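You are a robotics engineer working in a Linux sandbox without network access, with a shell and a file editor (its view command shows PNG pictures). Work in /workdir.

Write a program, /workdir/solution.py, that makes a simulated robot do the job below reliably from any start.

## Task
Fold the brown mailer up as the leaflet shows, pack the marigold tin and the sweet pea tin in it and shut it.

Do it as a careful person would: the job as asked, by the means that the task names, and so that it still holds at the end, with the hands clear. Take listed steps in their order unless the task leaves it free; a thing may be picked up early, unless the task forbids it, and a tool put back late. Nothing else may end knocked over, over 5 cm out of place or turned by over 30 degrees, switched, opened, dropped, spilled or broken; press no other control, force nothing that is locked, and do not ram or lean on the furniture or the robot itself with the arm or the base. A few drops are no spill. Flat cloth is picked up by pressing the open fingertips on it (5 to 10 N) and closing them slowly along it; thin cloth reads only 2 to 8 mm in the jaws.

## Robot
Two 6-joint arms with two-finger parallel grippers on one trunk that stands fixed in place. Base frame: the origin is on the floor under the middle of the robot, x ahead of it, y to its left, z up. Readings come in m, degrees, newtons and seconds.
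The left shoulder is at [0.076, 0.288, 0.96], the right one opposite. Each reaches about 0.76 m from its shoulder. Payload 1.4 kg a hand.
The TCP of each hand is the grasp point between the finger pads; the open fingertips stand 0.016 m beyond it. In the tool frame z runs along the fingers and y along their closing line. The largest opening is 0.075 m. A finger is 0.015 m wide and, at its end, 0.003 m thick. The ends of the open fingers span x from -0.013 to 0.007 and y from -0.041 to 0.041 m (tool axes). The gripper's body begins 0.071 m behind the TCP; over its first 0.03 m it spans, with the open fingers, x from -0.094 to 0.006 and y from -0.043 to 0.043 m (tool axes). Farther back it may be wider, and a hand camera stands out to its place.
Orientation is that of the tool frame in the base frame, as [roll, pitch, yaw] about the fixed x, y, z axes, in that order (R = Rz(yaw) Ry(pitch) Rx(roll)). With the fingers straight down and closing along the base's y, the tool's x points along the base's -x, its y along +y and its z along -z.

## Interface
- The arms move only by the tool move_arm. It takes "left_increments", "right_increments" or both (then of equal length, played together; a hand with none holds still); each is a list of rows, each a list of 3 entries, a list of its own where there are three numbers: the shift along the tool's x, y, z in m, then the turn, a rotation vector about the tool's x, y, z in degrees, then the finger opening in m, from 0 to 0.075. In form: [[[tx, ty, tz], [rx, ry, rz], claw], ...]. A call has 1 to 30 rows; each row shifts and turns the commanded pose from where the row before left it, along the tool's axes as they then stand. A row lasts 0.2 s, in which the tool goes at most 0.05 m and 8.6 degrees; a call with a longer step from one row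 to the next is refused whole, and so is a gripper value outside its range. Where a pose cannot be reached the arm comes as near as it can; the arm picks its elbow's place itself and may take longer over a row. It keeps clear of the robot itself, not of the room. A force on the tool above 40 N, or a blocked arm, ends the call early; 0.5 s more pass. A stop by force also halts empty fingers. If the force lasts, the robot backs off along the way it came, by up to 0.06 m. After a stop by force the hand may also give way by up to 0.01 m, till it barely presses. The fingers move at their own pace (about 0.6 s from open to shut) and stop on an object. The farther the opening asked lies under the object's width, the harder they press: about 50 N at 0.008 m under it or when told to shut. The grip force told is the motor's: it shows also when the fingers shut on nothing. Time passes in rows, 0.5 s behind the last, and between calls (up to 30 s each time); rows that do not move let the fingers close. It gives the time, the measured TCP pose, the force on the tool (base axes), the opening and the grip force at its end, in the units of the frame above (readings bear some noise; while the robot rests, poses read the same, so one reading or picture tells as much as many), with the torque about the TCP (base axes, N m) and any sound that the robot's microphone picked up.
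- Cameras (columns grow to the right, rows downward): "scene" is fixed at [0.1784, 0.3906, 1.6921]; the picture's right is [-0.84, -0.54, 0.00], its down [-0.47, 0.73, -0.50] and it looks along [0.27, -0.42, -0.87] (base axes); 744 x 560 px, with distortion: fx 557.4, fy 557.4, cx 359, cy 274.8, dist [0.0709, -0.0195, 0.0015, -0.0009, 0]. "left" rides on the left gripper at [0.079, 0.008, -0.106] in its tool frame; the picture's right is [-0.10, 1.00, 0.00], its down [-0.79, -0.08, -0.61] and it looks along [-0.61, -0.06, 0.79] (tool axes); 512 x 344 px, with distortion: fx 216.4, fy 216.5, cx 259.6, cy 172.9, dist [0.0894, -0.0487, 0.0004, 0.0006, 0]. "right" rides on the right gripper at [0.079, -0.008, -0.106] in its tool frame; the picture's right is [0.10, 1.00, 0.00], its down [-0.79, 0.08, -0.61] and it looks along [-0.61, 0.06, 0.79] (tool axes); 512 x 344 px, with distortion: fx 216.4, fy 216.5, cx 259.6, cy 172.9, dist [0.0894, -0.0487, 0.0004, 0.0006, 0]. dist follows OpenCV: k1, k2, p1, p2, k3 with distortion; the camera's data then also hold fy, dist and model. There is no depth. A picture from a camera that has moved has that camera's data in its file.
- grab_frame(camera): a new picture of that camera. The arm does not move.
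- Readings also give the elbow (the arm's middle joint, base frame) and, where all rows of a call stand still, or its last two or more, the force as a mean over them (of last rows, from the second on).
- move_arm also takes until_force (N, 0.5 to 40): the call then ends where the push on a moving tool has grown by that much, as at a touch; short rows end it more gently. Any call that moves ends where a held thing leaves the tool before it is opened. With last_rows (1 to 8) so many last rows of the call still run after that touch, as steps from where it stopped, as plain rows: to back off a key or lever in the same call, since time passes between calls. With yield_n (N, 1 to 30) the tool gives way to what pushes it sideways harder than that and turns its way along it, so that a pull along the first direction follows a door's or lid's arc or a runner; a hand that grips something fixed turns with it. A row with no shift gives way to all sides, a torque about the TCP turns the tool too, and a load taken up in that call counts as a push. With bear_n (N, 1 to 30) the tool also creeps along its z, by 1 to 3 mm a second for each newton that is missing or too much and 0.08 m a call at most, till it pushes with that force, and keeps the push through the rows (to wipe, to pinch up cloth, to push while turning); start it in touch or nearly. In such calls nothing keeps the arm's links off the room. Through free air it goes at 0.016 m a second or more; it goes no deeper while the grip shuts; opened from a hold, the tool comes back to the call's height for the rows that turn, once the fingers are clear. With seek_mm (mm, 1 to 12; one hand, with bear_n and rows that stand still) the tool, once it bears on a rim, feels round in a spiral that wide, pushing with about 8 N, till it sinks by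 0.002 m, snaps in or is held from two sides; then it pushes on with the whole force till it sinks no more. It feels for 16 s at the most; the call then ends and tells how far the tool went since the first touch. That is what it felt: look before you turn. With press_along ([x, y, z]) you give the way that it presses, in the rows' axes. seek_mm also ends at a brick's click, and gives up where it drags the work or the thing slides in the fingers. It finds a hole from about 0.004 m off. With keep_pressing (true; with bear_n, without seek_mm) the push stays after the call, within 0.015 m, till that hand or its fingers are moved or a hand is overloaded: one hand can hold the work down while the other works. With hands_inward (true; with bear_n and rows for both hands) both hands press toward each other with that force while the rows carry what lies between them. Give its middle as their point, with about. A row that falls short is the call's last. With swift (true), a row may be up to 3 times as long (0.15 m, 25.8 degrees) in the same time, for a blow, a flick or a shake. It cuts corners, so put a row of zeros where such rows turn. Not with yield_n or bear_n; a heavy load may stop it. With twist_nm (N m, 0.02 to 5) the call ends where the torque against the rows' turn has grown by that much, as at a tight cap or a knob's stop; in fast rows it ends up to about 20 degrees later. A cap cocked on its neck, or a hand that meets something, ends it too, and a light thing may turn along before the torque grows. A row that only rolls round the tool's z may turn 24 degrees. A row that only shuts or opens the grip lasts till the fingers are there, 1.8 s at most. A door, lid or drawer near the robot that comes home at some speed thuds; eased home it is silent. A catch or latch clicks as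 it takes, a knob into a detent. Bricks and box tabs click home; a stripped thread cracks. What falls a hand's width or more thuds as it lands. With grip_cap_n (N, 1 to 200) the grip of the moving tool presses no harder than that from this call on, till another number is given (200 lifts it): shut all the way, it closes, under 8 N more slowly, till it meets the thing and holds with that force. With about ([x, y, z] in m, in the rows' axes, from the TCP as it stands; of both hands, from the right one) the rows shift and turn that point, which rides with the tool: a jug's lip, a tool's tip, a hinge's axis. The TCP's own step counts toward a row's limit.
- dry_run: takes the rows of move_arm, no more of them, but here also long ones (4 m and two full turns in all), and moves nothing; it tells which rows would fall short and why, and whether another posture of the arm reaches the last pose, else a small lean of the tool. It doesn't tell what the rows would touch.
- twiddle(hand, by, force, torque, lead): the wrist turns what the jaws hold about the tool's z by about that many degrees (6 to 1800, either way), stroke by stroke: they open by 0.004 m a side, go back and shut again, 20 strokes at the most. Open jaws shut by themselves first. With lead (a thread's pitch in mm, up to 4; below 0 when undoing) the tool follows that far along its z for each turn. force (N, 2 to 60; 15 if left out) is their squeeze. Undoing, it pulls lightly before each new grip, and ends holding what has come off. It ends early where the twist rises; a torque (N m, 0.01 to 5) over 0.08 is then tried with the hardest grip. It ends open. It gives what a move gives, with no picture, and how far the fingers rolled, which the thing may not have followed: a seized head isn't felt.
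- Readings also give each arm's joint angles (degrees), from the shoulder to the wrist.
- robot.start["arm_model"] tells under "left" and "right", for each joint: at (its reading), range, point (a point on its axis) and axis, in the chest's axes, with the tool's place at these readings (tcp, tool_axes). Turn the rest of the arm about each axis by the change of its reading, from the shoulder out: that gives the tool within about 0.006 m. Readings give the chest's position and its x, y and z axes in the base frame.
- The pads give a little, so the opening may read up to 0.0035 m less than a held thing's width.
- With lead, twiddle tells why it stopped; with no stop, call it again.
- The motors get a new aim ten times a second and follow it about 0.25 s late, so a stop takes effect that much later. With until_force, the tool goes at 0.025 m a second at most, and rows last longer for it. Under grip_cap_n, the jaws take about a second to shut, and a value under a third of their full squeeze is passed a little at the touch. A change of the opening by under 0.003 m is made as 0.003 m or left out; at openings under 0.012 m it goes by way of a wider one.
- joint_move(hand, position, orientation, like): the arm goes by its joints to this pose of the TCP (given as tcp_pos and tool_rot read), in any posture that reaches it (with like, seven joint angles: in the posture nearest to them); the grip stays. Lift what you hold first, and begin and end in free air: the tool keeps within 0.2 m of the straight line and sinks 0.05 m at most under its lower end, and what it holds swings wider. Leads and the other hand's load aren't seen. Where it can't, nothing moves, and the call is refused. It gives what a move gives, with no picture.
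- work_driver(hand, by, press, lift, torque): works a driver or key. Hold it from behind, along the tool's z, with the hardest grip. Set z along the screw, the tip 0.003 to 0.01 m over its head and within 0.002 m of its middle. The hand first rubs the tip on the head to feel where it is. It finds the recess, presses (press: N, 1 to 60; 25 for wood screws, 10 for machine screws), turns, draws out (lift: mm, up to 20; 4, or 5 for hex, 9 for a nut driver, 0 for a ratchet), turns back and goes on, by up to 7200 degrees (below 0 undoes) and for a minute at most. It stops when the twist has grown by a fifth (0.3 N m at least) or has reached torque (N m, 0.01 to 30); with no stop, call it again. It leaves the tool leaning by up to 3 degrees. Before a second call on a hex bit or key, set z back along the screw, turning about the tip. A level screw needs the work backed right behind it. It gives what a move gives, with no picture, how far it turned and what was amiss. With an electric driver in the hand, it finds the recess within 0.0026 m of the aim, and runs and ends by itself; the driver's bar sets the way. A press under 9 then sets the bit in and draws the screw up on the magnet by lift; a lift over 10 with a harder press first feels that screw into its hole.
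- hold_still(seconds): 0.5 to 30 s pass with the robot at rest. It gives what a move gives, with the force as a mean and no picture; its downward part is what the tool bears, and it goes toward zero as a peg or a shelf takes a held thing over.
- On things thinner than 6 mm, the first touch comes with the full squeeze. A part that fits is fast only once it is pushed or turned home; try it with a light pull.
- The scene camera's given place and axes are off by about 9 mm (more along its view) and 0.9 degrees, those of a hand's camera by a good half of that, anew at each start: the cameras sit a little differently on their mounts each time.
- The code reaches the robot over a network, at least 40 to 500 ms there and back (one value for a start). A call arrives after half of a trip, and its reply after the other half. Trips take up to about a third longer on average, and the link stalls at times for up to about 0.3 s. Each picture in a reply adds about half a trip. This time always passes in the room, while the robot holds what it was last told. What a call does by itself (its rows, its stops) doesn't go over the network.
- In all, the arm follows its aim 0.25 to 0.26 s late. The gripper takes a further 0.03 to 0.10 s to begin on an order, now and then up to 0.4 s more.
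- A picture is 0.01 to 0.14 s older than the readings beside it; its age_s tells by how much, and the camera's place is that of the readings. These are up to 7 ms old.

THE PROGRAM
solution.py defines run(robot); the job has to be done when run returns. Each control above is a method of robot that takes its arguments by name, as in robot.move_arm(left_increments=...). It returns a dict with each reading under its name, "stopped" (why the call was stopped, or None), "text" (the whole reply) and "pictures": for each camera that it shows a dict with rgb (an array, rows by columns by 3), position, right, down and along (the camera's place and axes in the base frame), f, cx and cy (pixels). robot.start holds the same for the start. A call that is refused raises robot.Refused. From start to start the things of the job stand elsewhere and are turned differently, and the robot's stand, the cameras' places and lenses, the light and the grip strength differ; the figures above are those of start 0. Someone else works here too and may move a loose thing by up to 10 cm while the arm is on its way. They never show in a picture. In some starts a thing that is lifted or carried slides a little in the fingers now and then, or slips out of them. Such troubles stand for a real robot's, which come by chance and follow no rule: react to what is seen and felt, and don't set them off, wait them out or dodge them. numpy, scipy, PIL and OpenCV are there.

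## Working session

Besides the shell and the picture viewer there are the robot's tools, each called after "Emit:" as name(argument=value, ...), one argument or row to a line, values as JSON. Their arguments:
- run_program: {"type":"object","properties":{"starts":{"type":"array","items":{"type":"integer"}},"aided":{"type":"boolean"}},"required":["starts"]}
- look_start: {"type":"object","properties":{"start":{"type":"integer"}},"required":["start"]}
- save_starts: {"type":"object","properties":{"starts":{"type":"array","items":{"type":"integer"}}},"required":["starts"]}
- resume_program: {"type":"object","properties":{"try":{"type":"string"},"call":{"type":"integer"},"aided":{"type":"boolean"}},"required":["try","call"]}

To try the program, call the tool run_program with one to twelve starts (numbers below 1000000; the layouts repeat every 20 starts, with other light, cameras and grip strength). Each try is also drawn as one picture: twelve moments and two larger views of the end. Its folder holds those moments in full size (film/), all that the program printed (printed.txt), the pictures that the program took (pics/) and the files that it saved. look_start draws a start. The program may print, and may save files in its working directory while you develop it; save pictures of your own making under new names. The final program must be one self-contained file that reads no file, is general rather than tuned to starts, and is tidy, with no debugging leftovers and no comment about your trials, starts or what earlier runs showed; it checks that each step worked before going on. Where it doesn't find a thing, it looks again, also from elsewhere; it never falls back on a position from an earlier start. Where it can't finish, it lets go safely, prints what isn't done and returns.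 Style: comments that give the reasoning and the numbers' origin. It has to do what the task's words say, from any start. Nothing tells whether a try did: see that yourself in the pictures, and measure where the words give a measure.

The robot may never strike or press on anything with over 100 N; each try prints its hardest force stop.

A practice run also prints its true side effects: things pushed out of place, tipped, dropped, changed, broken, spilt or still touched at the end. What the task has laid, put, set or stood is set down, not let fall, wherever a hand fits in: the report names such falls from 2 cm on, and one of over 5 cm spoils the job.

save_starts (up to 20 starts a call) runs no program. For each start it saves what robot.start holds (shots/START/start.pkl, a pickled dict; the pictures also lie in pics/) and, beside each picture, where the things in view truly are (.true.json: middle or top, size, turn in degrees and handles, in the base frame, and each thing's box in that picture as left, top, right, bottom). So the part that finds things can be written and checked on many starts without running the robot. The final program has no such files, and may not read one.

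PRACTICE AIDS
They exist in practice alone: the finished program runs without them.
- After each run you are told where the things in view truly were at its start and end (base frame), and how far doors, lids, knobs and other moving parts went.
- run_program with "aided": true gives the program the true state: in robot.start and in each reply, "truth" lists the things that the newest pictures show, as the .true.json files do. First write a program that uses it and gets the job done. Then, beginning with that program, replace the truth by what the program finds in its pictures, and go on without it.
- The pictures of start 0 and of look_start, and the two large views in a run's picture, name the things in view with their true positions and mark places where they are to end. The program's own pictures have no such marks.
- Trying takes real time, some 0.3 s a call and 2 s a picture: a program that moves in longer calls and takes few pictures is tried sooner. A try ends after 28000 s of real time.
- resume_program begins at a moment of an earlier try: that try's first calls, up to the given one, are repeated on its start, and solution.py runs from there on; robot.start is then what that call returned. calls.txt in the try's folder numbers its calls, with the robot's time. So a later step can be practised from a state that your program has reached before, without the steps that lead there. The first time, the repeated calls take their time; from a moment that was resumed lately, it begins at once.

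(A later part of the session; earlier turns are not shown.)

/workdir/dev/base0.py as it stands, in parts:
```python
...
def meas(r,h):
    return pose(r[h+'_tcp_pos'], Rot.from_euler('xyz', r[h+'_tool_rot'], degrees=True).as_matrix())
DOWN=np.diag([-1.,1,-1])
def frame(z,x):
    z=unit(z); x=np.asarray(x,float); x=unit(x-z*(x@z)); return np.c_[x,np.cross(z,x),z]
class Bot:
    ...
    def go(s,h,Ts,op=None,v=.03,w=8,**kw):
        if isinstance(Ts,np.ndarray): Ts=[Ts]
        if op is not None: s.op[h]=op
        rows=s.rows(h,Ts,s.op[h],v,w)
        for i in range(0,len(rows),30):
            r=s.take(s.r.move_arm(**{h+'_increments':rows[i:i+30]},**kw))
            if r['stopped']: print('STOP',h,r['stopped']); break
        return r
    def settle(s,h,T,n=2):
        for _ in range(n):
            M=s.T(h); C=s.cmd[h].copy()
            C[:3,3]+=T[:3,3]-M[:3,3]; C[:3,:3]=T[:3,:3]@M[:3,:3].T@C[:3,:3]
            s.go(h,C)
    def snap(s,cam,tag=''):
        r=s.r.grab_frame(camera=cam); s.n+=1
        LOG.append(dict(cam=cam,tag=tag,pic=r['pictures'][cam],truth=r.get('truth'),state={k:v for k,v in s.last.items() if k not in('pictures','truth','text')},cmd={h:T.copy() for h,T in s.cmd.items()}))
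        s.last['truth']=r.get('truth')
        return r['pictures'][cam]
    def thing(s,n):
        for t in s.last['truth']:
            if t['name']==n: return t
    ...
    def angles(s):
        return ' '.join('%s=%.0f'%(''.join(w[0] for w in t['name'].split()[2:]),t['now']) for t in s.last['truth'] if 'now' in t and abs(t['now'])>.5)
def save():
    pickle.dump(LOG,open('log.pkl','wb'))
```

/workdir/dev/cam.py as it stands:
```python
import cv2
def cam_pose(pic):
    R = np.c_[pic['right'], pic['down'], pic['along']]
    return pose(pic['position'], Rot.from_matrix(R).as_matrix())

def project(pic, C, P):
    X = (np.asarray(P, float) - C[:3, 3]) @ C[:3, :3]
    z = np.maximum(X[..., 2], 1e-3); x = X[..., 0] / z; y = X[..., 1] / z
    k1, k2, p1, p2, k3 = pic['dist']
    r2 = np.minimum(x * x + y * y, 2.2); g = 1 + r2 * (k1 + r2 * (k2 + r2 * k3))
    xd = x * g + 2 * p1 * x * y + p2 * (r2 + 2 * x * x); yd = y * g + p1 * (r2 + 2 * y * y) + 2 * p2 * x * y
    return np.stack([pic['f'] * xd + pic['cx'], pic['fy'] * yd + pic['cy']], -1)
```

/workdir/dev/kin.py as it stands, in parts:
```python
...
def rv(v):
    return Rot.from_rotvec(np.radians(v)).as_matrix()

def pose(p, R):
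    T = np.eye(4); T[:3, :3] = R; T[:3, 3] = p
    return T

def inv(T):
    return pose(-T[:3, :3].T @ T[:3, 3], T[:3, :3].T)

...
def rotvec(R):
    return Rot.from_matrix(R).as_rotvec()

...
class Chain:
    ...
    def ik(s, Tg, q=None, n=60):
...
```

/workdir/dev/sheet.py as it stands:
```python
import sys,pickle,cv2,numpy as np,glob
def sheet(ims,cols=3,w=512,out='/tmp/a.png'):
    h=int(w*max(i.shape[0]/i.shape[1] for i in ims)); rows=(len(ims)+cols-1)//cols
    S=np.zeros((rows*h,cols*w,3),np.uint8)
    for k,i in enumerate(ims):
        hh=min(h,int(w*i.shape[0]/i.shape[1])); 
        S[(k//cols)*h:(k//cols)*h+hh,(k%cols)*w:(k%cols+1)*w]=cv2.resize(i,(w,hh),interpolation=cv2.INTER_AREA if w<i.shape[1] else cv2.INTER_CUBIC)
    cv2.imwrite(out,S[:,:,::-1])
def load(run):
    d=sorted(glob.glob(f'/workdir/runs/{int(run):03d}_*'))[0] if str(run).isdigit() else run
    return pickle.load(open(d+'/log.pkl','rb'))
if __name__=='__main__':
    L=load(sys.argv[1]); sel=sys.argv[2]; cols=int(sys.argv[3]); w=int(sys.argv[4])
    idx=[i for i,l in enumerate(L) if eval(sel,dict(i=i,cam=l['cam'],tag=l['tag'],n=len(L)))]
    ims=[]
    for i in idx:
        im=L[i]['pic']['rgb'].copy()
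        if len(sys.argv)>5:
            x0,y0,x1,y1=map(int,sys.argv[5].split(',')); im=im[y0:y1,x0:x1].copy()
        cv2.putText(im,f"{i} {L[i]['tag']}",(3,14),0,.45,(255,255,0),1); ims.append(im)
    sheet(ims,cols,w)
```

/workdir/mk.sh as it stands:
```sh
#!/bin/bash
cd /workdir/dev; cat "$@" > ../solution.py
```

View /tmp/a.png

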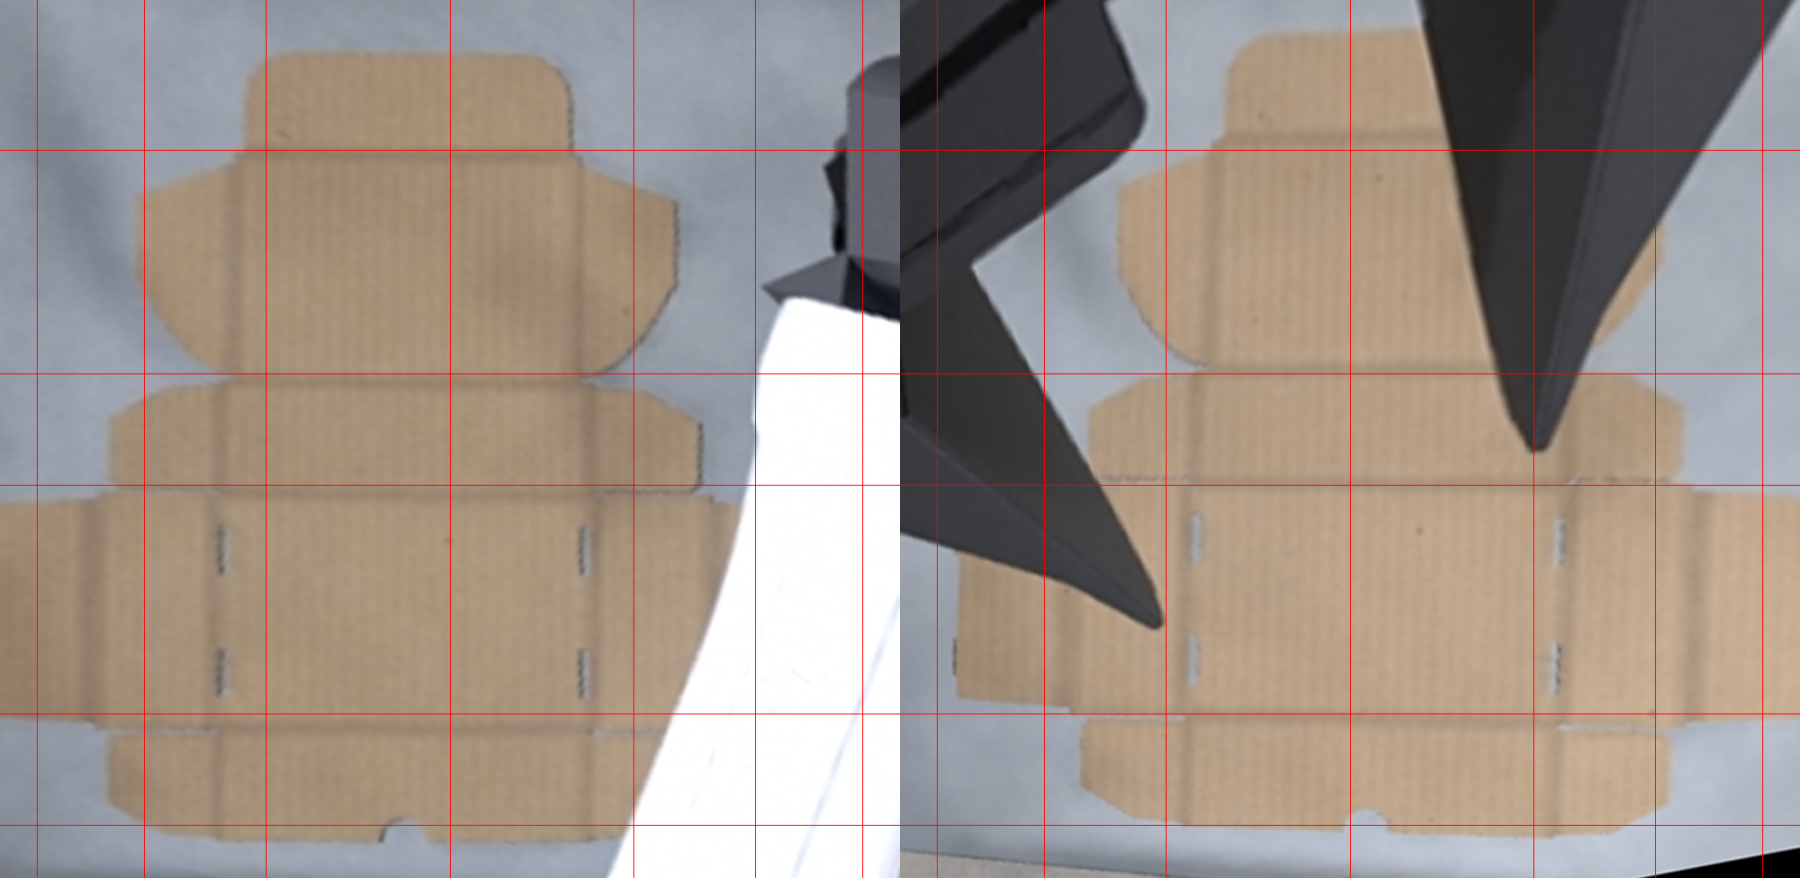

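```bash
cd /workdir/dev; cat > /tmp/fit0.py <<'E'
import sys; sys.path.insert(0,'/workdir/dev')
exec(open('/workdir/dev/kin.py').read()); exec(open('/workdir/dev/cam.py').read())
from sheet import *
from scipy.optimize import least_squares
from scipy.ndimage import map_coordinates
half=[(10,-105.4),(83.5,-105.4),(110,-103),(133,-89),(133,-57),(137.8,-53),(137.8,-51),(193,-51),(193,51),(137.8,51),(137.8,53),(133,57),(133,89),(110,103),(83.5,105),(100,117),(113,132),(124,152),(124,188),(78,203),(78,209.8),(75,210),(75,240),(70,252),(57,257.5)]
poly=np.array(half+[(-u,v) for u,v in half[::-1]])*1e-3
def samples(poly,step=.003):
    P=[];N=[]
    for a,b in zip(poly,np.roll(poly,-1,0)):
        l=np.linalg.norm(b-a)
        if l<.008: continue
        t=(b-a)/l
        for s in np.arange(.002,l-.002,step): P.append(a+t*s); N.append([t[1],-t[0]])
    return np.c_[P,np.zeros(len(P))],np.c_[N,np.zeros(len(P))]
def brown(rgb):
    f=cv2.GaussianBlur(rgb.astype(np.float32),(0,0),.7)
    return (f[...,0]-f[...,2])/(f.sum(2)+30), f.max(2)
def fit(p,C,M,P,N,ranges=(25,15,8,4,3,3)):
    B,V=brown(p['rgb']); Pw=P@M[:3,:3].T+M[:3,3]; Nw=N@M[:3,:3].T
    for r in ranges:
        a=project(p,C,Pw); t=project(p,C,Pw+np.cross([0,0,1],Nw)*.001)-a; t/=np.linalg.norm(t,axis=1)[:,None]
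        n=np.c_[t[:,1],-t[:,0]]; n*=np.sign(((project(p,C,Pw+Nw*.001)-a)*n).sum(1))[:,None]
        s=np.arange(-r-2,r+2.01,.25); xy=a[:,None]+s[None,:,None]*n[:,None]
        pr=map_coordinates(B,[xy[...,1],xy[...,0]],order=1,cval=np.nan); pv=map_coordinates(V,[xy[...,1],xy[...,0]],order=1,cval=0)
        g=pr[:,:-8]-pr[:,8:]; g[np.isnan(g)]=0; g[np.minimum(pv[:,:-8],pv[:,8:])<90]=0
        k=g.argmax(1); ok=g.max(1)>.05; tg=a+s[4:-4][k][:,None]*n
        f=lambda x:((project(p,pose(C[:3,3]+x[:3],Rot.from_rotvec(x[3:]).as_matrix()@C[:3,:3]),Pw[ok])-tg[ok])*n[ok]).sum(1)
        R=least_squares(f,np.zeros(6),loss='cauchy',f_scale=max(.5,r/6),x_scale=[1,1,1,5,5,5]); x=R.x
        C=pose(C[:3,3]+x[:3],Rot.from_rotvec(x[3:]).as_matrix()@C[:3,:3])
    return C,ok.sum(),np.median(abs(R.fun))
if __name__=='__main__':
    L=load(3); P,N=samples(poly)
    M=pose([.3358,.1578,.7416],rv([0,0,-86.7]))
    u,v=np.meshgrid(np.arange(-.2,.2,.00025),np.arange(.27,-.115,-.00025))
    G=np.stack([u,v,0*u],-1)@M[:3,:3].T+M[:3,3]; acc=0;W=0
    np.set_printoptions(precision=1,suppress=True)
    for i,l in enumerate(L[:20]):
        if l['cam']!='left': continue
        p=l['pic']; C0=cam_pose(p); C,n,e=fit(p,C0,M,P,N)
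        T=pose(l['state']['left_tcp_pos'],Rot.from_euler('xyz',l['state']['left_tool_rot'],degrees=True).as_matrix())
        Tt=C@inv(C0)@T; D=inv(C0)@C
        print(i,n,round(e,2),'tcp err base',(Tt[:3,3]-T[:3,3])*1e3,'tool',(inv(T)@Tt)[:3,3]*1e3,'rot tool',np.degrees(rotvec((inv(T)@Tt)[:3,:3])),np.array(l['state']['left_joint angles']))
        m=project(p,C,G).astype(np.float32); im=cv2.remap(p['rgb'],m[...,0],m[...,1],cv2.INTER_CUBIC).astype(float)
        w=cv2.erode((im.max(2)>100).astype(np.uint8),np.ones((15,15)))/np.linalg.norm(G-C[:3,3],axis=2)**6
        acc=acc+im*w[...,None]; W=W+w
    acc=acc+acc[:,::-1]; W=W+W[:,::-1]
    im=(acc/(W[...,None]+1e-9)).astype(np.uint8)[:,780:].copy()
    im=cv2.resize(im,None,fx=1,fy=1)
    for q in poly: cv2.circle(im,(int((q[0]+.2)/.00025)-780,int((.27-q[1])/.00025)),2,(255,0,0),-1)
    for x in range(0,200,20): cv2.line(im,(20+x*4,0),(20+x*4,12),(0,0,0)); cv2.putText(im,str(x),(20+x*4,24),0,.4,(0,0,0))
    cv2.imwrite('/tmp/a.png',im[...,::-1]); np.save('/tmp/avg.npy',acc/(W[...,None]+1e-9))
E
python3 /tmp/fit0.py
```

```text
0 355 0.5 tcp err base [ 1.2 -0.  -4.5] tool [-2.7  0.8  3.8] rot tool [-2.  -1.1 -2.4] [  1.7  19.5   0.  101.1  72.2  65.9  21.6]
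2 193 0.59 tcp err base [ 4.7 -0.9 -1.2] tool [-4.2 -2.1  1.2] rot tool [-1.7 -0.3 -1.8] [11.7 40.1  0.  91.6 47.7 91.9 26.7]
4 292 0.51 tcp err base [ 5.5 -2.9 -4. ] tool [-3.3 -6.5  1.5] rot tool [-3.1 -2.1 -2.8] [ 0.7 40.7  0.  89.4 79.7 71.8 42.7]
6 282 0.49 tcp err base [-1.  -2.8 -0.4] tool [-0.5 -2.7  1.2] rot tool [-2.9  0.2 -2.4] [ 15.8  33.6   0.   88.7  75.7  74.3 -11.9]
8 179 0.76 tcp err base [ 6.7 -9.3 -4.6] tool [ -3.  -10.    6.7] rot tool [-3.9 -1.7 -2.8] [ 8.8 37.2  0.  91.  55.3 69.5 36.3]
10 224 0.5 tcp err base [ 4.  -0.5 -1.3] tool [-3.7 -0.9  1.7] rot tool [-2.2 -1.1 -2.5] [ 29.7  27.3   0.  103.5  50.  109.3  29.8]
12 272 0.46 tcp err base [-2.  -0.1 -1. ] tool [ 1.1 -1.9  0.5] rot tool [-1.2  1.4 -2.1] [ 24.2  16.3   0.  129.2  23.2  96.  -34. ]
14 296 0.45 tcp err base [-2.3  0.4  0.2] tool [ 2.  -1.3 -0.5] rot tool [-1.8  1.3 -2.3] [ 22.    6.8   0.  109.1  55.3  81.1 -20. ]
16 287 0.69 tcp err base [ 0.4  3.3 -0.8] tool [0.3 3.3 0.7] rot tool [-1.3 -0.4 -1.8] [ 21.6  10.4   0.  101.5  55.2  92.4  12.6]
18 302 0.64 tcp err base [ 2.5 -0.5 -5.6] tool [-1.8 -3.3  4.9] rot tool [-1.1 -4.1 -1.8] [12.6 30.6  0.  84.9 77.  81.9 73.1]
```

View /tmp/a.png

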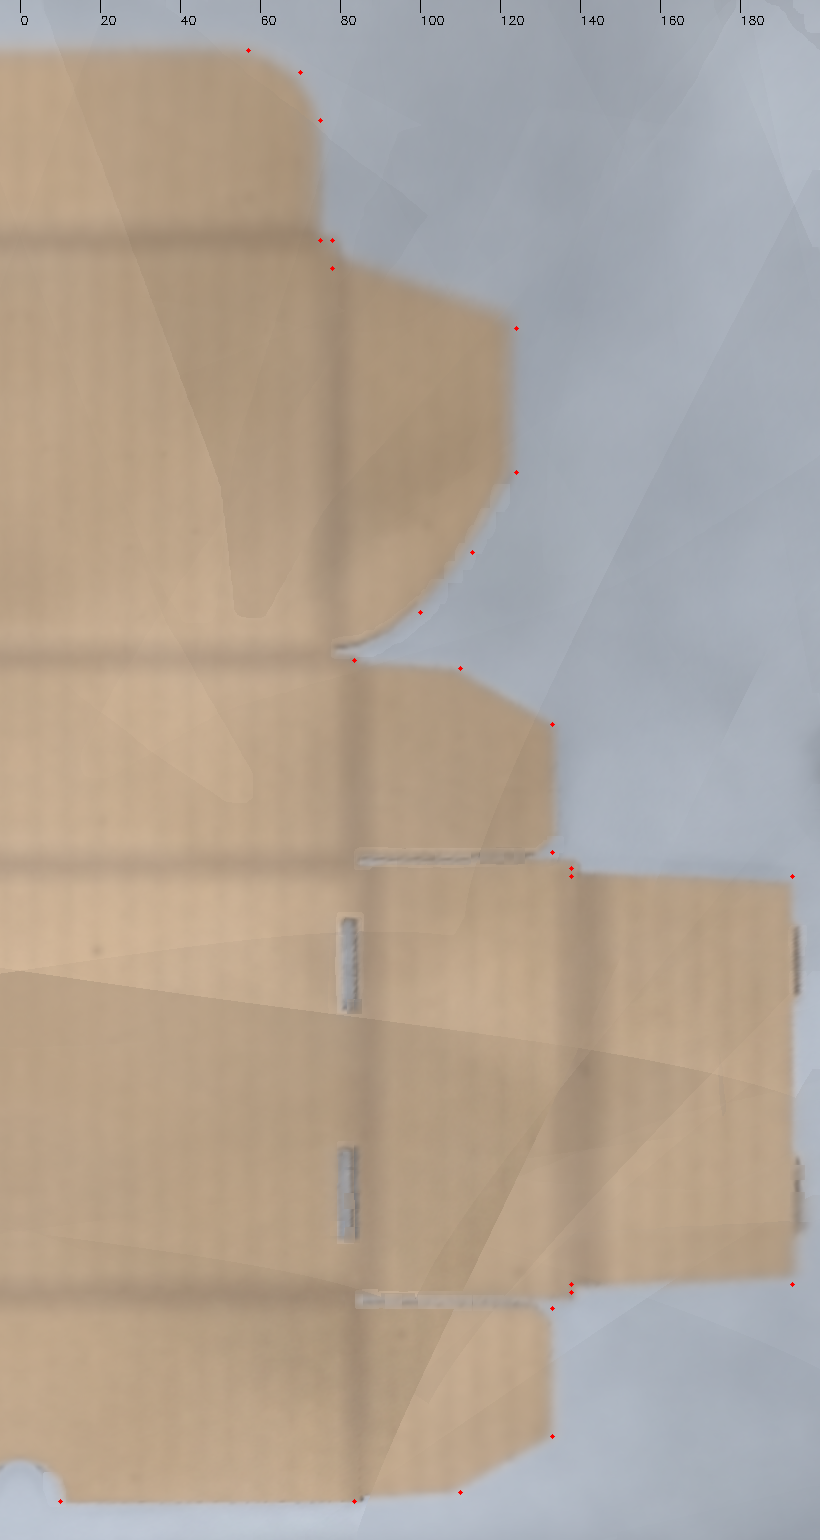

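```bash
cd /workdir/dev; cat > e2.py <<'E'
def run(robot):
    b=Bot(robot)
    b.go('right',pose([.33,-.12,.90],frame([0,.8,-.6],[0,-.6,-.8])),op=.075)
    Tr=b.T('right')
    # left finger in front of the right camera, over the pale table
    b.go('right',pose([.36,-.0,.93],frame([0,0.17,-.98],[0,1,0.17])@np.eye(3)) if False else pose([.36,-.03,.95],frame([0,.64,-.77],[0,-.77,-.64])),op=.075)
    Tr=b.T('right')
    for yaw,op,off in ((0,.0,0),(0,.075,.03),(90,.075,0),(90,.0,0),(-60,.04,0)):
        R=rv([-45,0,0])@rv([0,0,yaw])@DOWN
        p=(Tr@np.array([.03,0,.06+off,1]))[:3]
        T=pose(p,R); q,e=b.ch['left'].ik(T); print(yaw,e,q.round())
        b.go('left',T,op=op); b.snap('right','f'); b.snap('scene','f')
    save()
E
../mk.sh kin.py base0.py e2.py
cat > /tmp/t.py <<'E'
import sys; sys.path.insert(0,'/workdir/dev')
exec(open('/workdir/dev/kin.py').read()); exec(open('/workdir/dev/cam.py').read())
from sheet import *
ims=[]
for s in range(6):
    d=pickle.load(open(f'/workdir/shots/{s}/start.pkl','rb'))
    for c in('left',):
        p=d['pictures'][c]
        T=pose(d[c+'_tcp_pos'],Rot.from_euler('xyz',d[c+'_tool_rot'],degrees=True).as_matrix())
        C=inv(T)@cam_pose(p)
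        im=cv2.resize(p['rgb'][120:220,170:350],None,fx=4,fy=4,interpolation=cv2.INTER_CUBIC)
        for y in(-.0375,.0375,-.0405,.0405):
            for x in (.006,-.006):
                a=(project(p,C,[x,y,.016])-[170,120]+.5)*4; cv2.circle(im,tuple(a.astype(int)),3,(255,0,0),-1)
        ims.append(im)
print(C)
sheet(ims,3,600)
E
python3 /tmp/t.py
```

```text
[[-0.09774475 -0.78606698 -0.61036438  0.07928401]
 [ 0.99521086 -0.07790829 -0.05903934  0.00828021]
 [-0.00114357 -0.61321204  0.78991752 -0.10543806]
 [ 0.          0.          0.          1.        ]]
```

View /tmp/a.png

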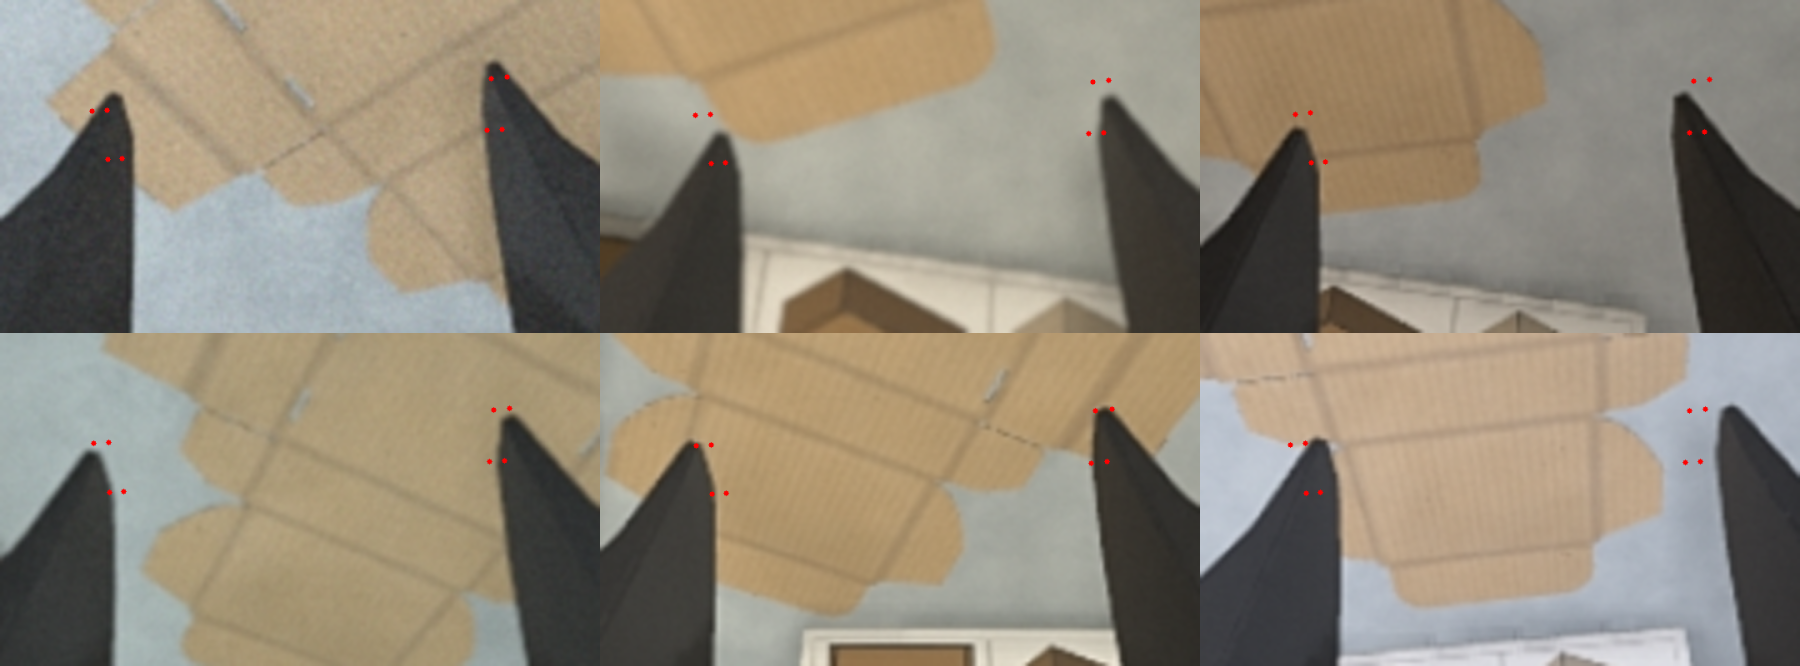

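Emit:
run_program(
  starts=[5],
)

```text
start 5: the program ran to its end; ended at 18 s after 17 calls; force stops 0; side effects: none; picture: runs/004_start5/film.png
truly, at the start (base frame, m): brown mailer middle [0.336, 0.158, 0.741], turned -87.0 degrees; marigold tin middle [0.469, -0.187, 0.764], turned 33.0 degrees; brown mailer inside top [0.34, 0.158, 0.742], turned -87.0 degrees; sweet pea tin middle [0.414, -0.113, 0.764], turned 41.0 degrees; brown mailer front wall middle [0.257, 0.153, 0.741], turned to 0.0 degrees (shut 90.0, open 0.0); brown mailer left front ear middle [0.252, 0.26, 0.741], turned to -0.0 degrees (shut 90.0, open 0.0); brown mailer left outer wall middle [0.329, 0.269, 0.741], turned to -0.0 degrees (shut 90.0, open 0.0); brown mailer left wall top middle [0.328, 0.298, 0.741], turned to 0.0 degrees (shut 90.0, open 0.0); brown mailer back wall middle [0.415, 0.162, 0.741], turned to -0.0 degrees (shut 90.0, open 0.0); brown mailer right front ear middle [0.264, 0.047, 0.741], turned to -0.0 degrees (shut 90.0, open 0.0); brown mailer left inner wall middle [0.326, 0.325, 0.741], turned to 0.0 degrees (shut 90.0, open 0.0); brown mailer left back ear middle [0.408, 0.269, 0.741], turned to 0.0 degrees (shut 90.0, open 0.0); brown mailer right outer wall middle [0.342, 0.046, 0.741], turned to -0.0 degrees (shut 90.0, open 0.0); brown mailer right wall top middle [0.344, 0.018, 0.741], turned to 0.0 degrees (shut 90.0, open 0.0); brown mailer right back ear middle [0.42, 0.056, 0.741], turned to 0.0 degrees (shut 90.0, open 0.0); brown mailer right inner wall middle [0.346, -0.01, 0.741], turned to 0.0 degrees (shut 90.0, open 0.0)
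truly, at the end (base frame, m): brown mailer middle [0.336, 0.158, 0.741], turned -87.0 degrees; marigold tin middle [0.469, -0.187, 0.764], turned 33.0 degrees; brown mailer inside top [0.34, 0.158, 0.742], turned -87.0 degrees; sweet pea tin middle [0.414, -0.113, 0.764], turned 41.0 degrees; brown mailer right wall top middle [0.344, 0.018, 0.741], turned to 0.0 degrees (shut 90.0, open 0.0); brown mailer right inner wall middle [0.346, -0.01, 0.741], turned to 0.0 degrees (shut 90.0, open 0.0); brown mailer right outer wall middle [0.342, 0.046, 0.741], turned to -0.0 degrees (shut 90.0, open 0.0); brown mailer right back ear middle [0.42, 0.056, 0.741], turned to 0.0 degrees (shut 90.0, open 0.0); brown mailer right front ear middle [0.264, 0.047, 0.741], turned to -0.0 degrees (shut 90.0, open 0.0); brown mailer right lid wing middle [0.501, 0.07, 0.741], turned to 0.0 degrees (shut 90.0, open 0.0); brown mailer back wall middle [0.415, 0.162, 0.741], turned to -0.0 degrees (shut 90.0, open 0.0); seed tin board middle [0.442, -0.15, 0.745], turned 37.0 degrees; brown mailer lid middle [0.494, 0.167, 0.741], turned to -0.0 degrees (shut 90.0, open 0.0); brown mailer front wall middle [0.257, 0.153, 0.741], turned to 0.0 degrees (shut 90.0, open 0.0); brown mailer tuck flap middle [0.569, 0.171, 0.741], turned to -0.0 degrees (shut 90.0, open 0.0); brown mailer left back ear middle [0.408, 0.269, 0.741], turned to 0.0 degrees (shut 90.0, open 0.0)
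truly, parts that move: brown mailer front wall turns from 90 (shut) to 0 (open) degrees: 0 at the start, 0 to 0 on the way, 0 at the end; brown mailer left front ear turns from 90 (shut) to 0 (open) degrees: -0 at the start, -0 to -0 on the way, -0 at the end; brown mailer left outer wall turns from 90 (shut) to 0 (open) degrees: -0 at the start, -0 to -0 on the way, -0 at the end; brown mailer left wall top turns from 90 (shut) to 0 (open) degrees: 0 at the start, 0 to 0 on the way, 0 at the end; brown mailer back wall turns from 90 (shut) to 0 (open) degrees: -0 at the start, -0 to -0 on the way, -0 at the end; brown mailer right front ear turns from 90 (shut) to 0 (open) degrees: -0 at the start, -0 to -0 on the way, -0 at the end; brown mailer left inner wall turns from 90 (shut) to 0 (open) degrees: 0 at the start, 0 to 0 on the way, 0 at the end; brown mailer left back ear turns from 90 (shut) to 0 (open) degrees: 0 at the start, 0 to 0 on the way, 0 at the end
0 5.466077113904627e-07 [ 30.  28. 105.  20.  52.  39.]
0 2.4528555778723617e-06 [ 28.  29. 109.  17.  51.  37.]
90 0.037144129490369486 [ 29.  22. 123.   9.  52. 118.]
90 0.037144129490369486 [ 29.  22. 123.   9.  52. 118.]
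-60 2.0630486062035873e-05 [ 35.  24. 105.  21.  55. -15.]
```

```bash
cd /workdir/dev; cat > /tmp/t.py <<'E'
import sys; sys.path.insert(0,'/workdir/dev')
exec(open('/workdir/dev/kin.py').read()); exec(open('/workdir/dev/cam.py').read())
from sheet import *
L=load(4); ims=[]
for i in (0,4,6,1,5,7):
    l=L[i]; p=l['pic']; d=l['state']
    T=pose(d['left_tcp_pos'],Rot.from_euler('xyz',d['left_tool_rot'],degrees=True).as_matrix())
    C=inv(T)@cam_pose(p); c=project(p,C,[-.01,0,-.025]).astype(int); r=75
    im=cv2.copyMakeBorder(p['rgb'],r,r,r,r,0)[c[1]:c[1]+2*r,c[0]:c[0]+2*r]
    im=(255*(im/255.)**.55).astype(np.uint8)
    ims.append(cv2.resize(im,None,fx=4,fy=4,interpolation=cv2.INTER_CUBIC))
sheet(ims,3,600)
E
python3 /tmp/t.py
```

```text
(no output)
```

View /tmp/a.png

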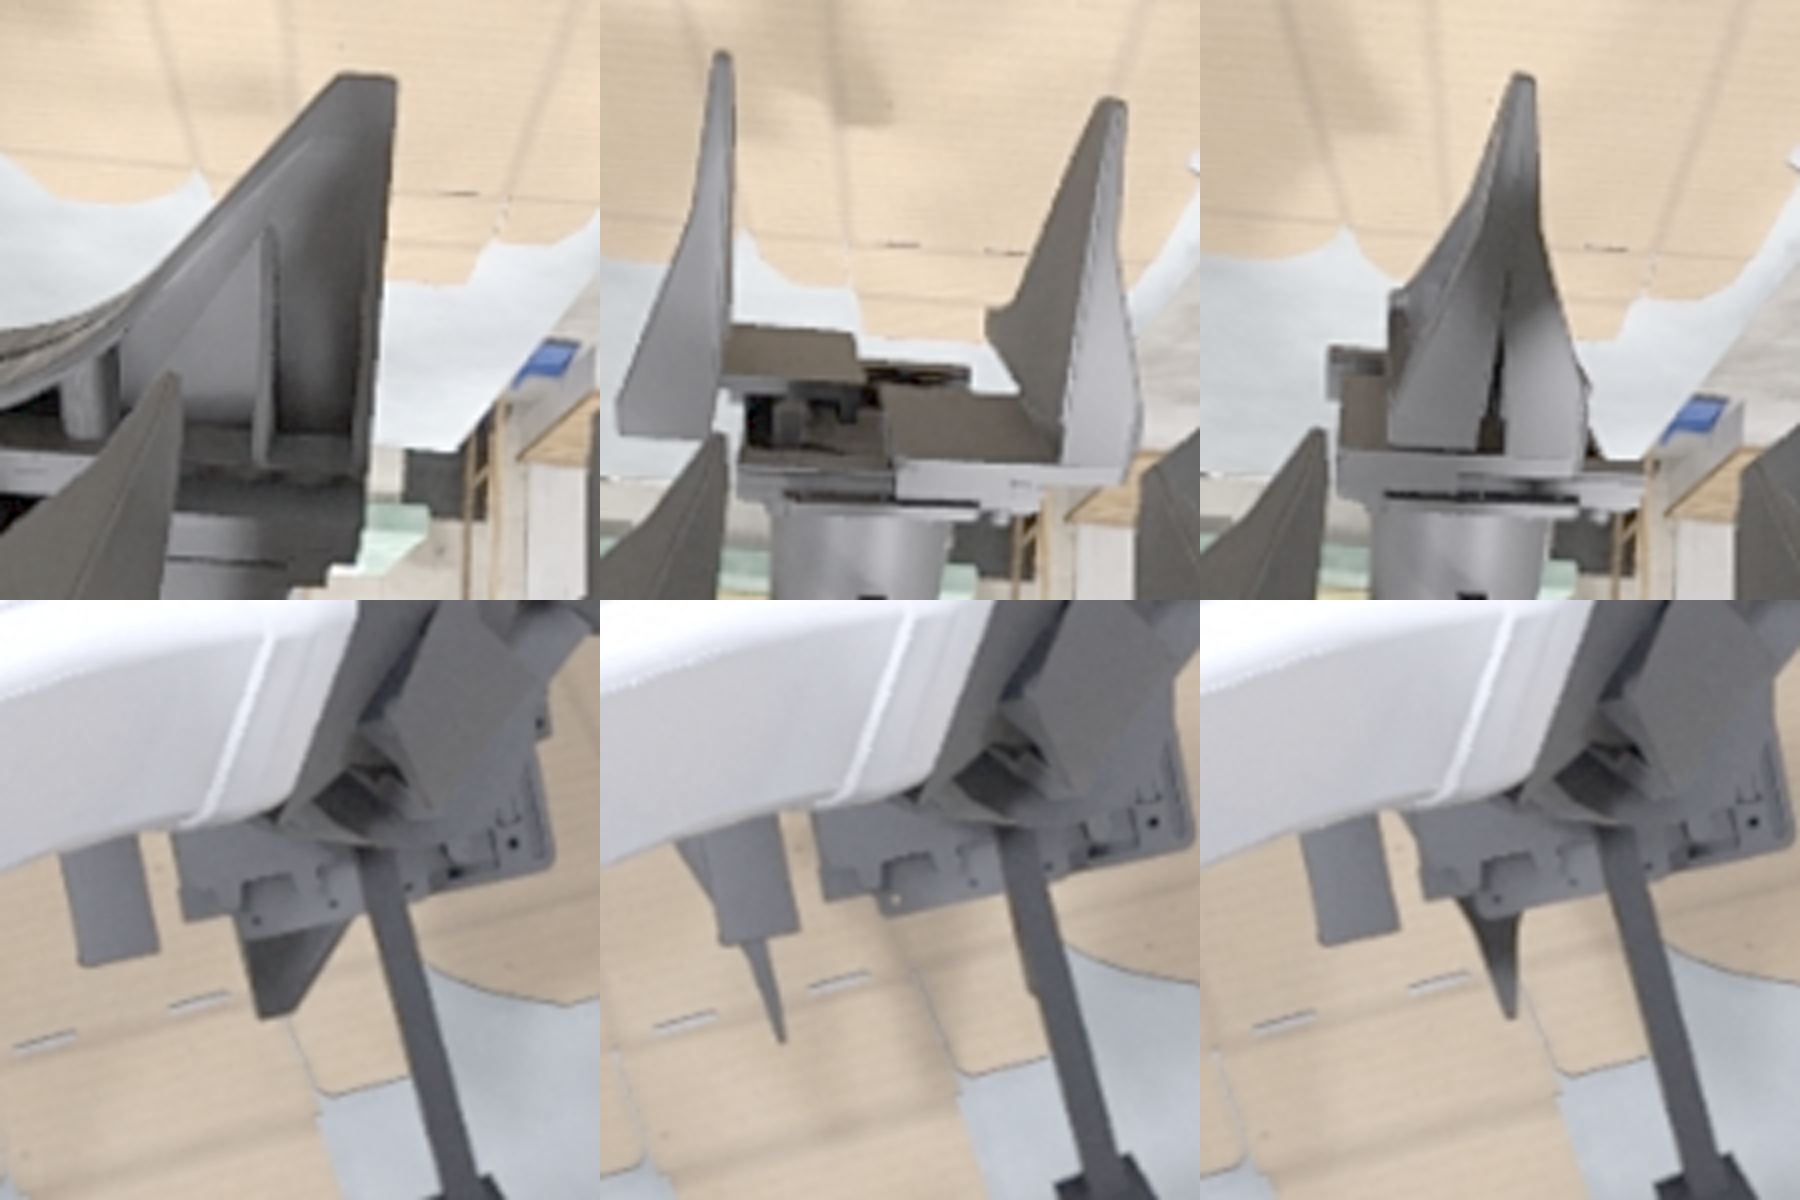

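```bash
cd /workdir/dev; cat > flat0.py <<'E'
from scipy.optimize import least_squares
from scipy.ndimage import map_coordinates
half=[(10,-105.4),(83.5,-105.4),(110,-103),(133,-88.5),(133,-58),(137.8,-54),(142.7,-51.5),(193,-49.5),(193,49.5),(142.7,51.5),(137.8,54),(133,58),(133,88.5),(110,103),(83.5,105),(85,110),(95,115.5),(108,128),(122.5,152),(122.5,191),(80,205),(78,209.8),(75,210),(75,240),(70,251.5),(57,257)]
poly=np.array(half+[(-u,v) for u,v in half[::-1]])*1e-3
def samples(poly,step=.003):
    P=[];N=[]
    for a,b in zip(poly,np.roll(poly,-1,0)):
        l=np.linalg.norm(b-a)
        if l<.008: continue
        t=(b-a)/l
        for s in np.arange(.002,l-.002,step): P.append(a+t*s); N.append([t[1],-t[0]])
    return np.c_[P,np.full(len(P),.0016)],np.c_[N,np.zeros(len(P))]
FP,FN=samples(poly)
def brown(rgb):
    f=cv2.GaussianBlur(rgb.astype(np.float32),(0,0),.7)
    return (f[...,0]-f[...,2])/(f.sum(2)+30), f.max(2)
def fit(p,C,M,P=FP,N=FN,ranges=(25,15,8,4,3,3)):
    B,V=brown(p['rgb']); Pw=P@M[:3,:3].T+M[:3,3]; Nw=N@M[:3,:3].T; C0=C
    for r in ranges:
        a=project(p,C,Pw); t=project(p,C,Pw+np.cross([0,0,1],Nw)*.001)-a; t/=np.linalg.norm(t,axis=1)[:,None]+1e-9
        n=np.c_[t[:,1],-t[:,0]]; n*=np.sign(((project(p,C,Pw+Nw*.001)-a)*n).sum(1))[:,None]
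        s=np.arange(-r-2,r+2.01,.25); xy=a[:,None]+s[None,:,None]*n[:,None]
        pr=map_coordinates(B,[xy[...,1],xy[...,0]],order=1,cval=np.nan); pv=map_coordinates(V,[xy[...,1],xy[...,0]],order=1,cval=0)
        g=pr[:,:-8]-pr[:,8:]; g[np.isnan(g)]=0; g[np.minimum(pv[:,:-8],pv[:,8:])<90]=0
        k=g.argmax(1); ok=g.max(1)>.05; tg=a+s[4:-4][k][:,None]*n
        mk=lambda x:pose(C[:3,3]+x[:3],Rot.from_rotvec(x[3:]).as_matrix()@C[:3,:3])
        f=lambda x:np.r_[((project(p,mk(x),Pw[ok])-tg[ok])*n[ok]).sum(1),(mk(x)[:3,3]-C0[:3,3])/.02,rotvec(mk(x)[:3,:3]@C0[:3,:3].T)/.1]
        R=least_squares(f,np.zeros(6),loss='cauchy',f_scale=max(.5,r/6),x_scale=[1,1,1,5,5,5]); C=mk(R.x)
    return C,ok.sum(),np.median(abs(R.fun))
def apex(pic,c):
    g=pic['rgb'].astype(np.float32).mean(2); x,y=np.round(c).astype(int); r=16
    w=cv2.resize(g[y-r:y+r+10,x-r:x+r],None,fx=4,fy=4,interpolation=cv2.INTER_CUBIC)
    lo=np.percentile(w[-24:],12); bg=np.median(w[:24]); m=(w<(lo+bg)/2).astype(np.uint8)
    n,lab=cv2.connectedComponents(m); k=np.bincount(lab[-1][lab[-1]>0]).argmax(); m=lab==k
    top=np.argmax(m.sum(1)>=6); xs=np.nonzero(m[top+2:top+6])[1]
    return np.array([x-r+(xs.mean()+.5)/4-.5,y-r+top/4-.5])
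def mount(pic,T,op):
    C=inv(T)@cam_pose(pic); tips=np.array([[.0062,s*(op/2+.0012),.016] for s in(-1,1)])
    px=np.array([apex(pic,c) for c in project(pic,C,tips)])
    R=least_squares(lambda x:(project(pic,pose(C[:3,3]+x,C[:3,:3]),tips)-px).ravel(),np.zeros(3))
    return pose(C[:3,3]+R.x,C[:3,:3]),R.x,R.fun
E
cat > /tmp/t.py <<'E'
import sys; sys.path.insert(0,'/workdir/dev')
for f in('kin','cam','base0','flat0'): exec(open(f'/workdir/dev/{f}.py').read())
np.set_printoptions(precision=1,suppress=True); X=[]
for s in range(20):
    d=pickle.load(open(f'/workdir/shots/{s}/start.pkl','rb'))
    for c in('left','right'):
        try:
            C,x,f=mount(d['pictures'][c],meas(d,c),.075)
            if abs(f).max()<1.5: X.append(np.r_[x*1e3,f])
        except Exception as e: print(s,c,e)
X=np.array(X); print(len(X),X.mean(0),X.std(0),np.median(X,0))
E
python3 /tmp/t.py
cat > e3.py <<'E'
np.set_printoptions(precision=1,suppress=True)
def true_mailer(b):
    m=b.thing('brown mailer'); A=[];B=[]
    ref={'front wall':(0,-53.5),'back wall':(0,53.5),'right outer wall':(85.7,0),'left outer wall':(-85.7,0)}
    ax=[np.array(t['axis'][:2])*{'back wall':1,'front wall':-1}[t['name'][13:]] for t in b.last['truth'] if t['name'][13:] in('back wall','front wall')]
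    yaw=np.degrees(np.arctan2(ax[0][1],ax[0][0])) if ax else m['yaw']
    return pose([m['centre'][0],m['centre'][1],.74],rv([0,0,(yaw+m['yaw'])/2]))
def look(b,h,M,tag=''):
    p=b.snap(h,tag); T=b.T(h); C,n,e=fit(p,T@b.mnt[h],M); Tt=C@inv(b.mnt[h])
    b.E[h]=(Tt[:3,3]-T[:3,3],Tt[:3,:3]@T[:3,:3].T)
    print('look',h,tag,n,round(e,2),b.E[h][0]*1e3,np.degrees(rotvec(b.E[h][1])))
def rd(b,h,T):
    d,R=b.E[h]; return pose(T[:3,3]-d,R.T@T[:3,:3])
def tr(b,h):
    d,R=b.E[h]; T=b.T(h); return pose(T[:3,3]+d,R@T[:3,:3])
def at(M,p,R,pt=(0,0,.016)):
    return M@pose(np.array(p)*1e-3-R@np.array(pt),R)
def rep(b,h,M,tag,pt=(0,0,.016)):
    T=inv(M)@tr(b,h); m=b.thing('brown mailer')
    print(b.n,tag,'tip',(T@np.r_[pt,1])[:3]*1e3,'F',M[:3,:3].T@b.last[h+'_wrist_force'],b.angles(),m and (m['centre'],m['yaw'],m['tilt']))
def mv(b,h,T,**kw):
    # relative to the last aim, so that the sag found by settling is kept
    T=rd(b,h,T); A=b.aim[h]; C=b.cmd[h]; b.aim[h]=T
    return b.go(h,pose(C[:3,3]+T[:3,3]-A[:3,3],T[:3,:3]@A[:3,:3].T@C[:3,:3]),**kw)
def to(b,h,T,n=2,**kw):
    mv(b,h,T,**kw); b.settle(h,rd(b,h,T),n)
def setup(robot):
    b=Bot(robot); b.mnt={}; b.E={h:(np.zeros(3),np.eye(3)) for h in b.cmd}; b.aim={h:T.copy() for h,T in b.cmd.items()}
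    M=true_mailer(b)
    return b,M
RD=frame([0,0,-1],[0,-1,0])   # fingers down, camera to the front
E
cat > e3r.py <<'E'
def run(robot):
    b,M=setup(robot)
    to(b,'left',at(M,(-160,0,80),RD),0); to(b,'right',at(M,(100,0,100),rv([0,0,45])@RD),0)
    for h in b.cmd:
        b.mnt[h],x,f=mount(b.snap(h),b.T(h),.075); print(h,x*1e3,f)
    Rh=rv([0,25,0])@rv([0,0,10])@RD
    to(b,'right',at(M,(20,0,25),Rh),1,op=0); look(b,'right',M)
    to(b,'right',at(M,(20,0,8),Rh),1)
    mv(b,'right',at(M,(20,0,-6),Rh),v=.004); rep(b,'right',M,'hold')
    Rl=rv([0,-20,0])@RD; pt=(0,.0375,.016)
    to(b,'left',at(M,(-205,0,20),Rl,pt),1); look(b,'left',M)
    to(b,'left',at(M,(-202,0,5),Rl,pt),2); rep(b,'left',M,'hover',pt)
    for z in(2,0,-2,-4):
        mv(b,'left',at(M,(-202,0,z),Rl,pt)); rep(b,'left',M,'down%d'%z,pt)
    look(b,'left',M)if 0 else b.snap('left')
    for u in range(-199,-180,3):
        mv(b,'left',at(M,(u,0,-3),Rl,pt)); rep(b,'left',M,'in%d'%u,pt)
    b.snap('left')
    for z in range(0,25,3):
        mv(b,'left',at(M,(-182+z*.5,0,z),Rl,pt)); rep(b,'left',M,'up%d'%z,pt)
    b.snap('left'); b.snap('scene')
    save()
E
../mk.sh kin.py cam.py base0.py flat0.py e3.py e3r.py
```

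```text
40 [-0.5  0.6  1.7 -0.  -0.   0.   0. ] [3.8 2.6 5.5 0.  0.3 0.  0.3] [-0.5  0.2  0.8  0.   0.  -0.  -0. ]
```

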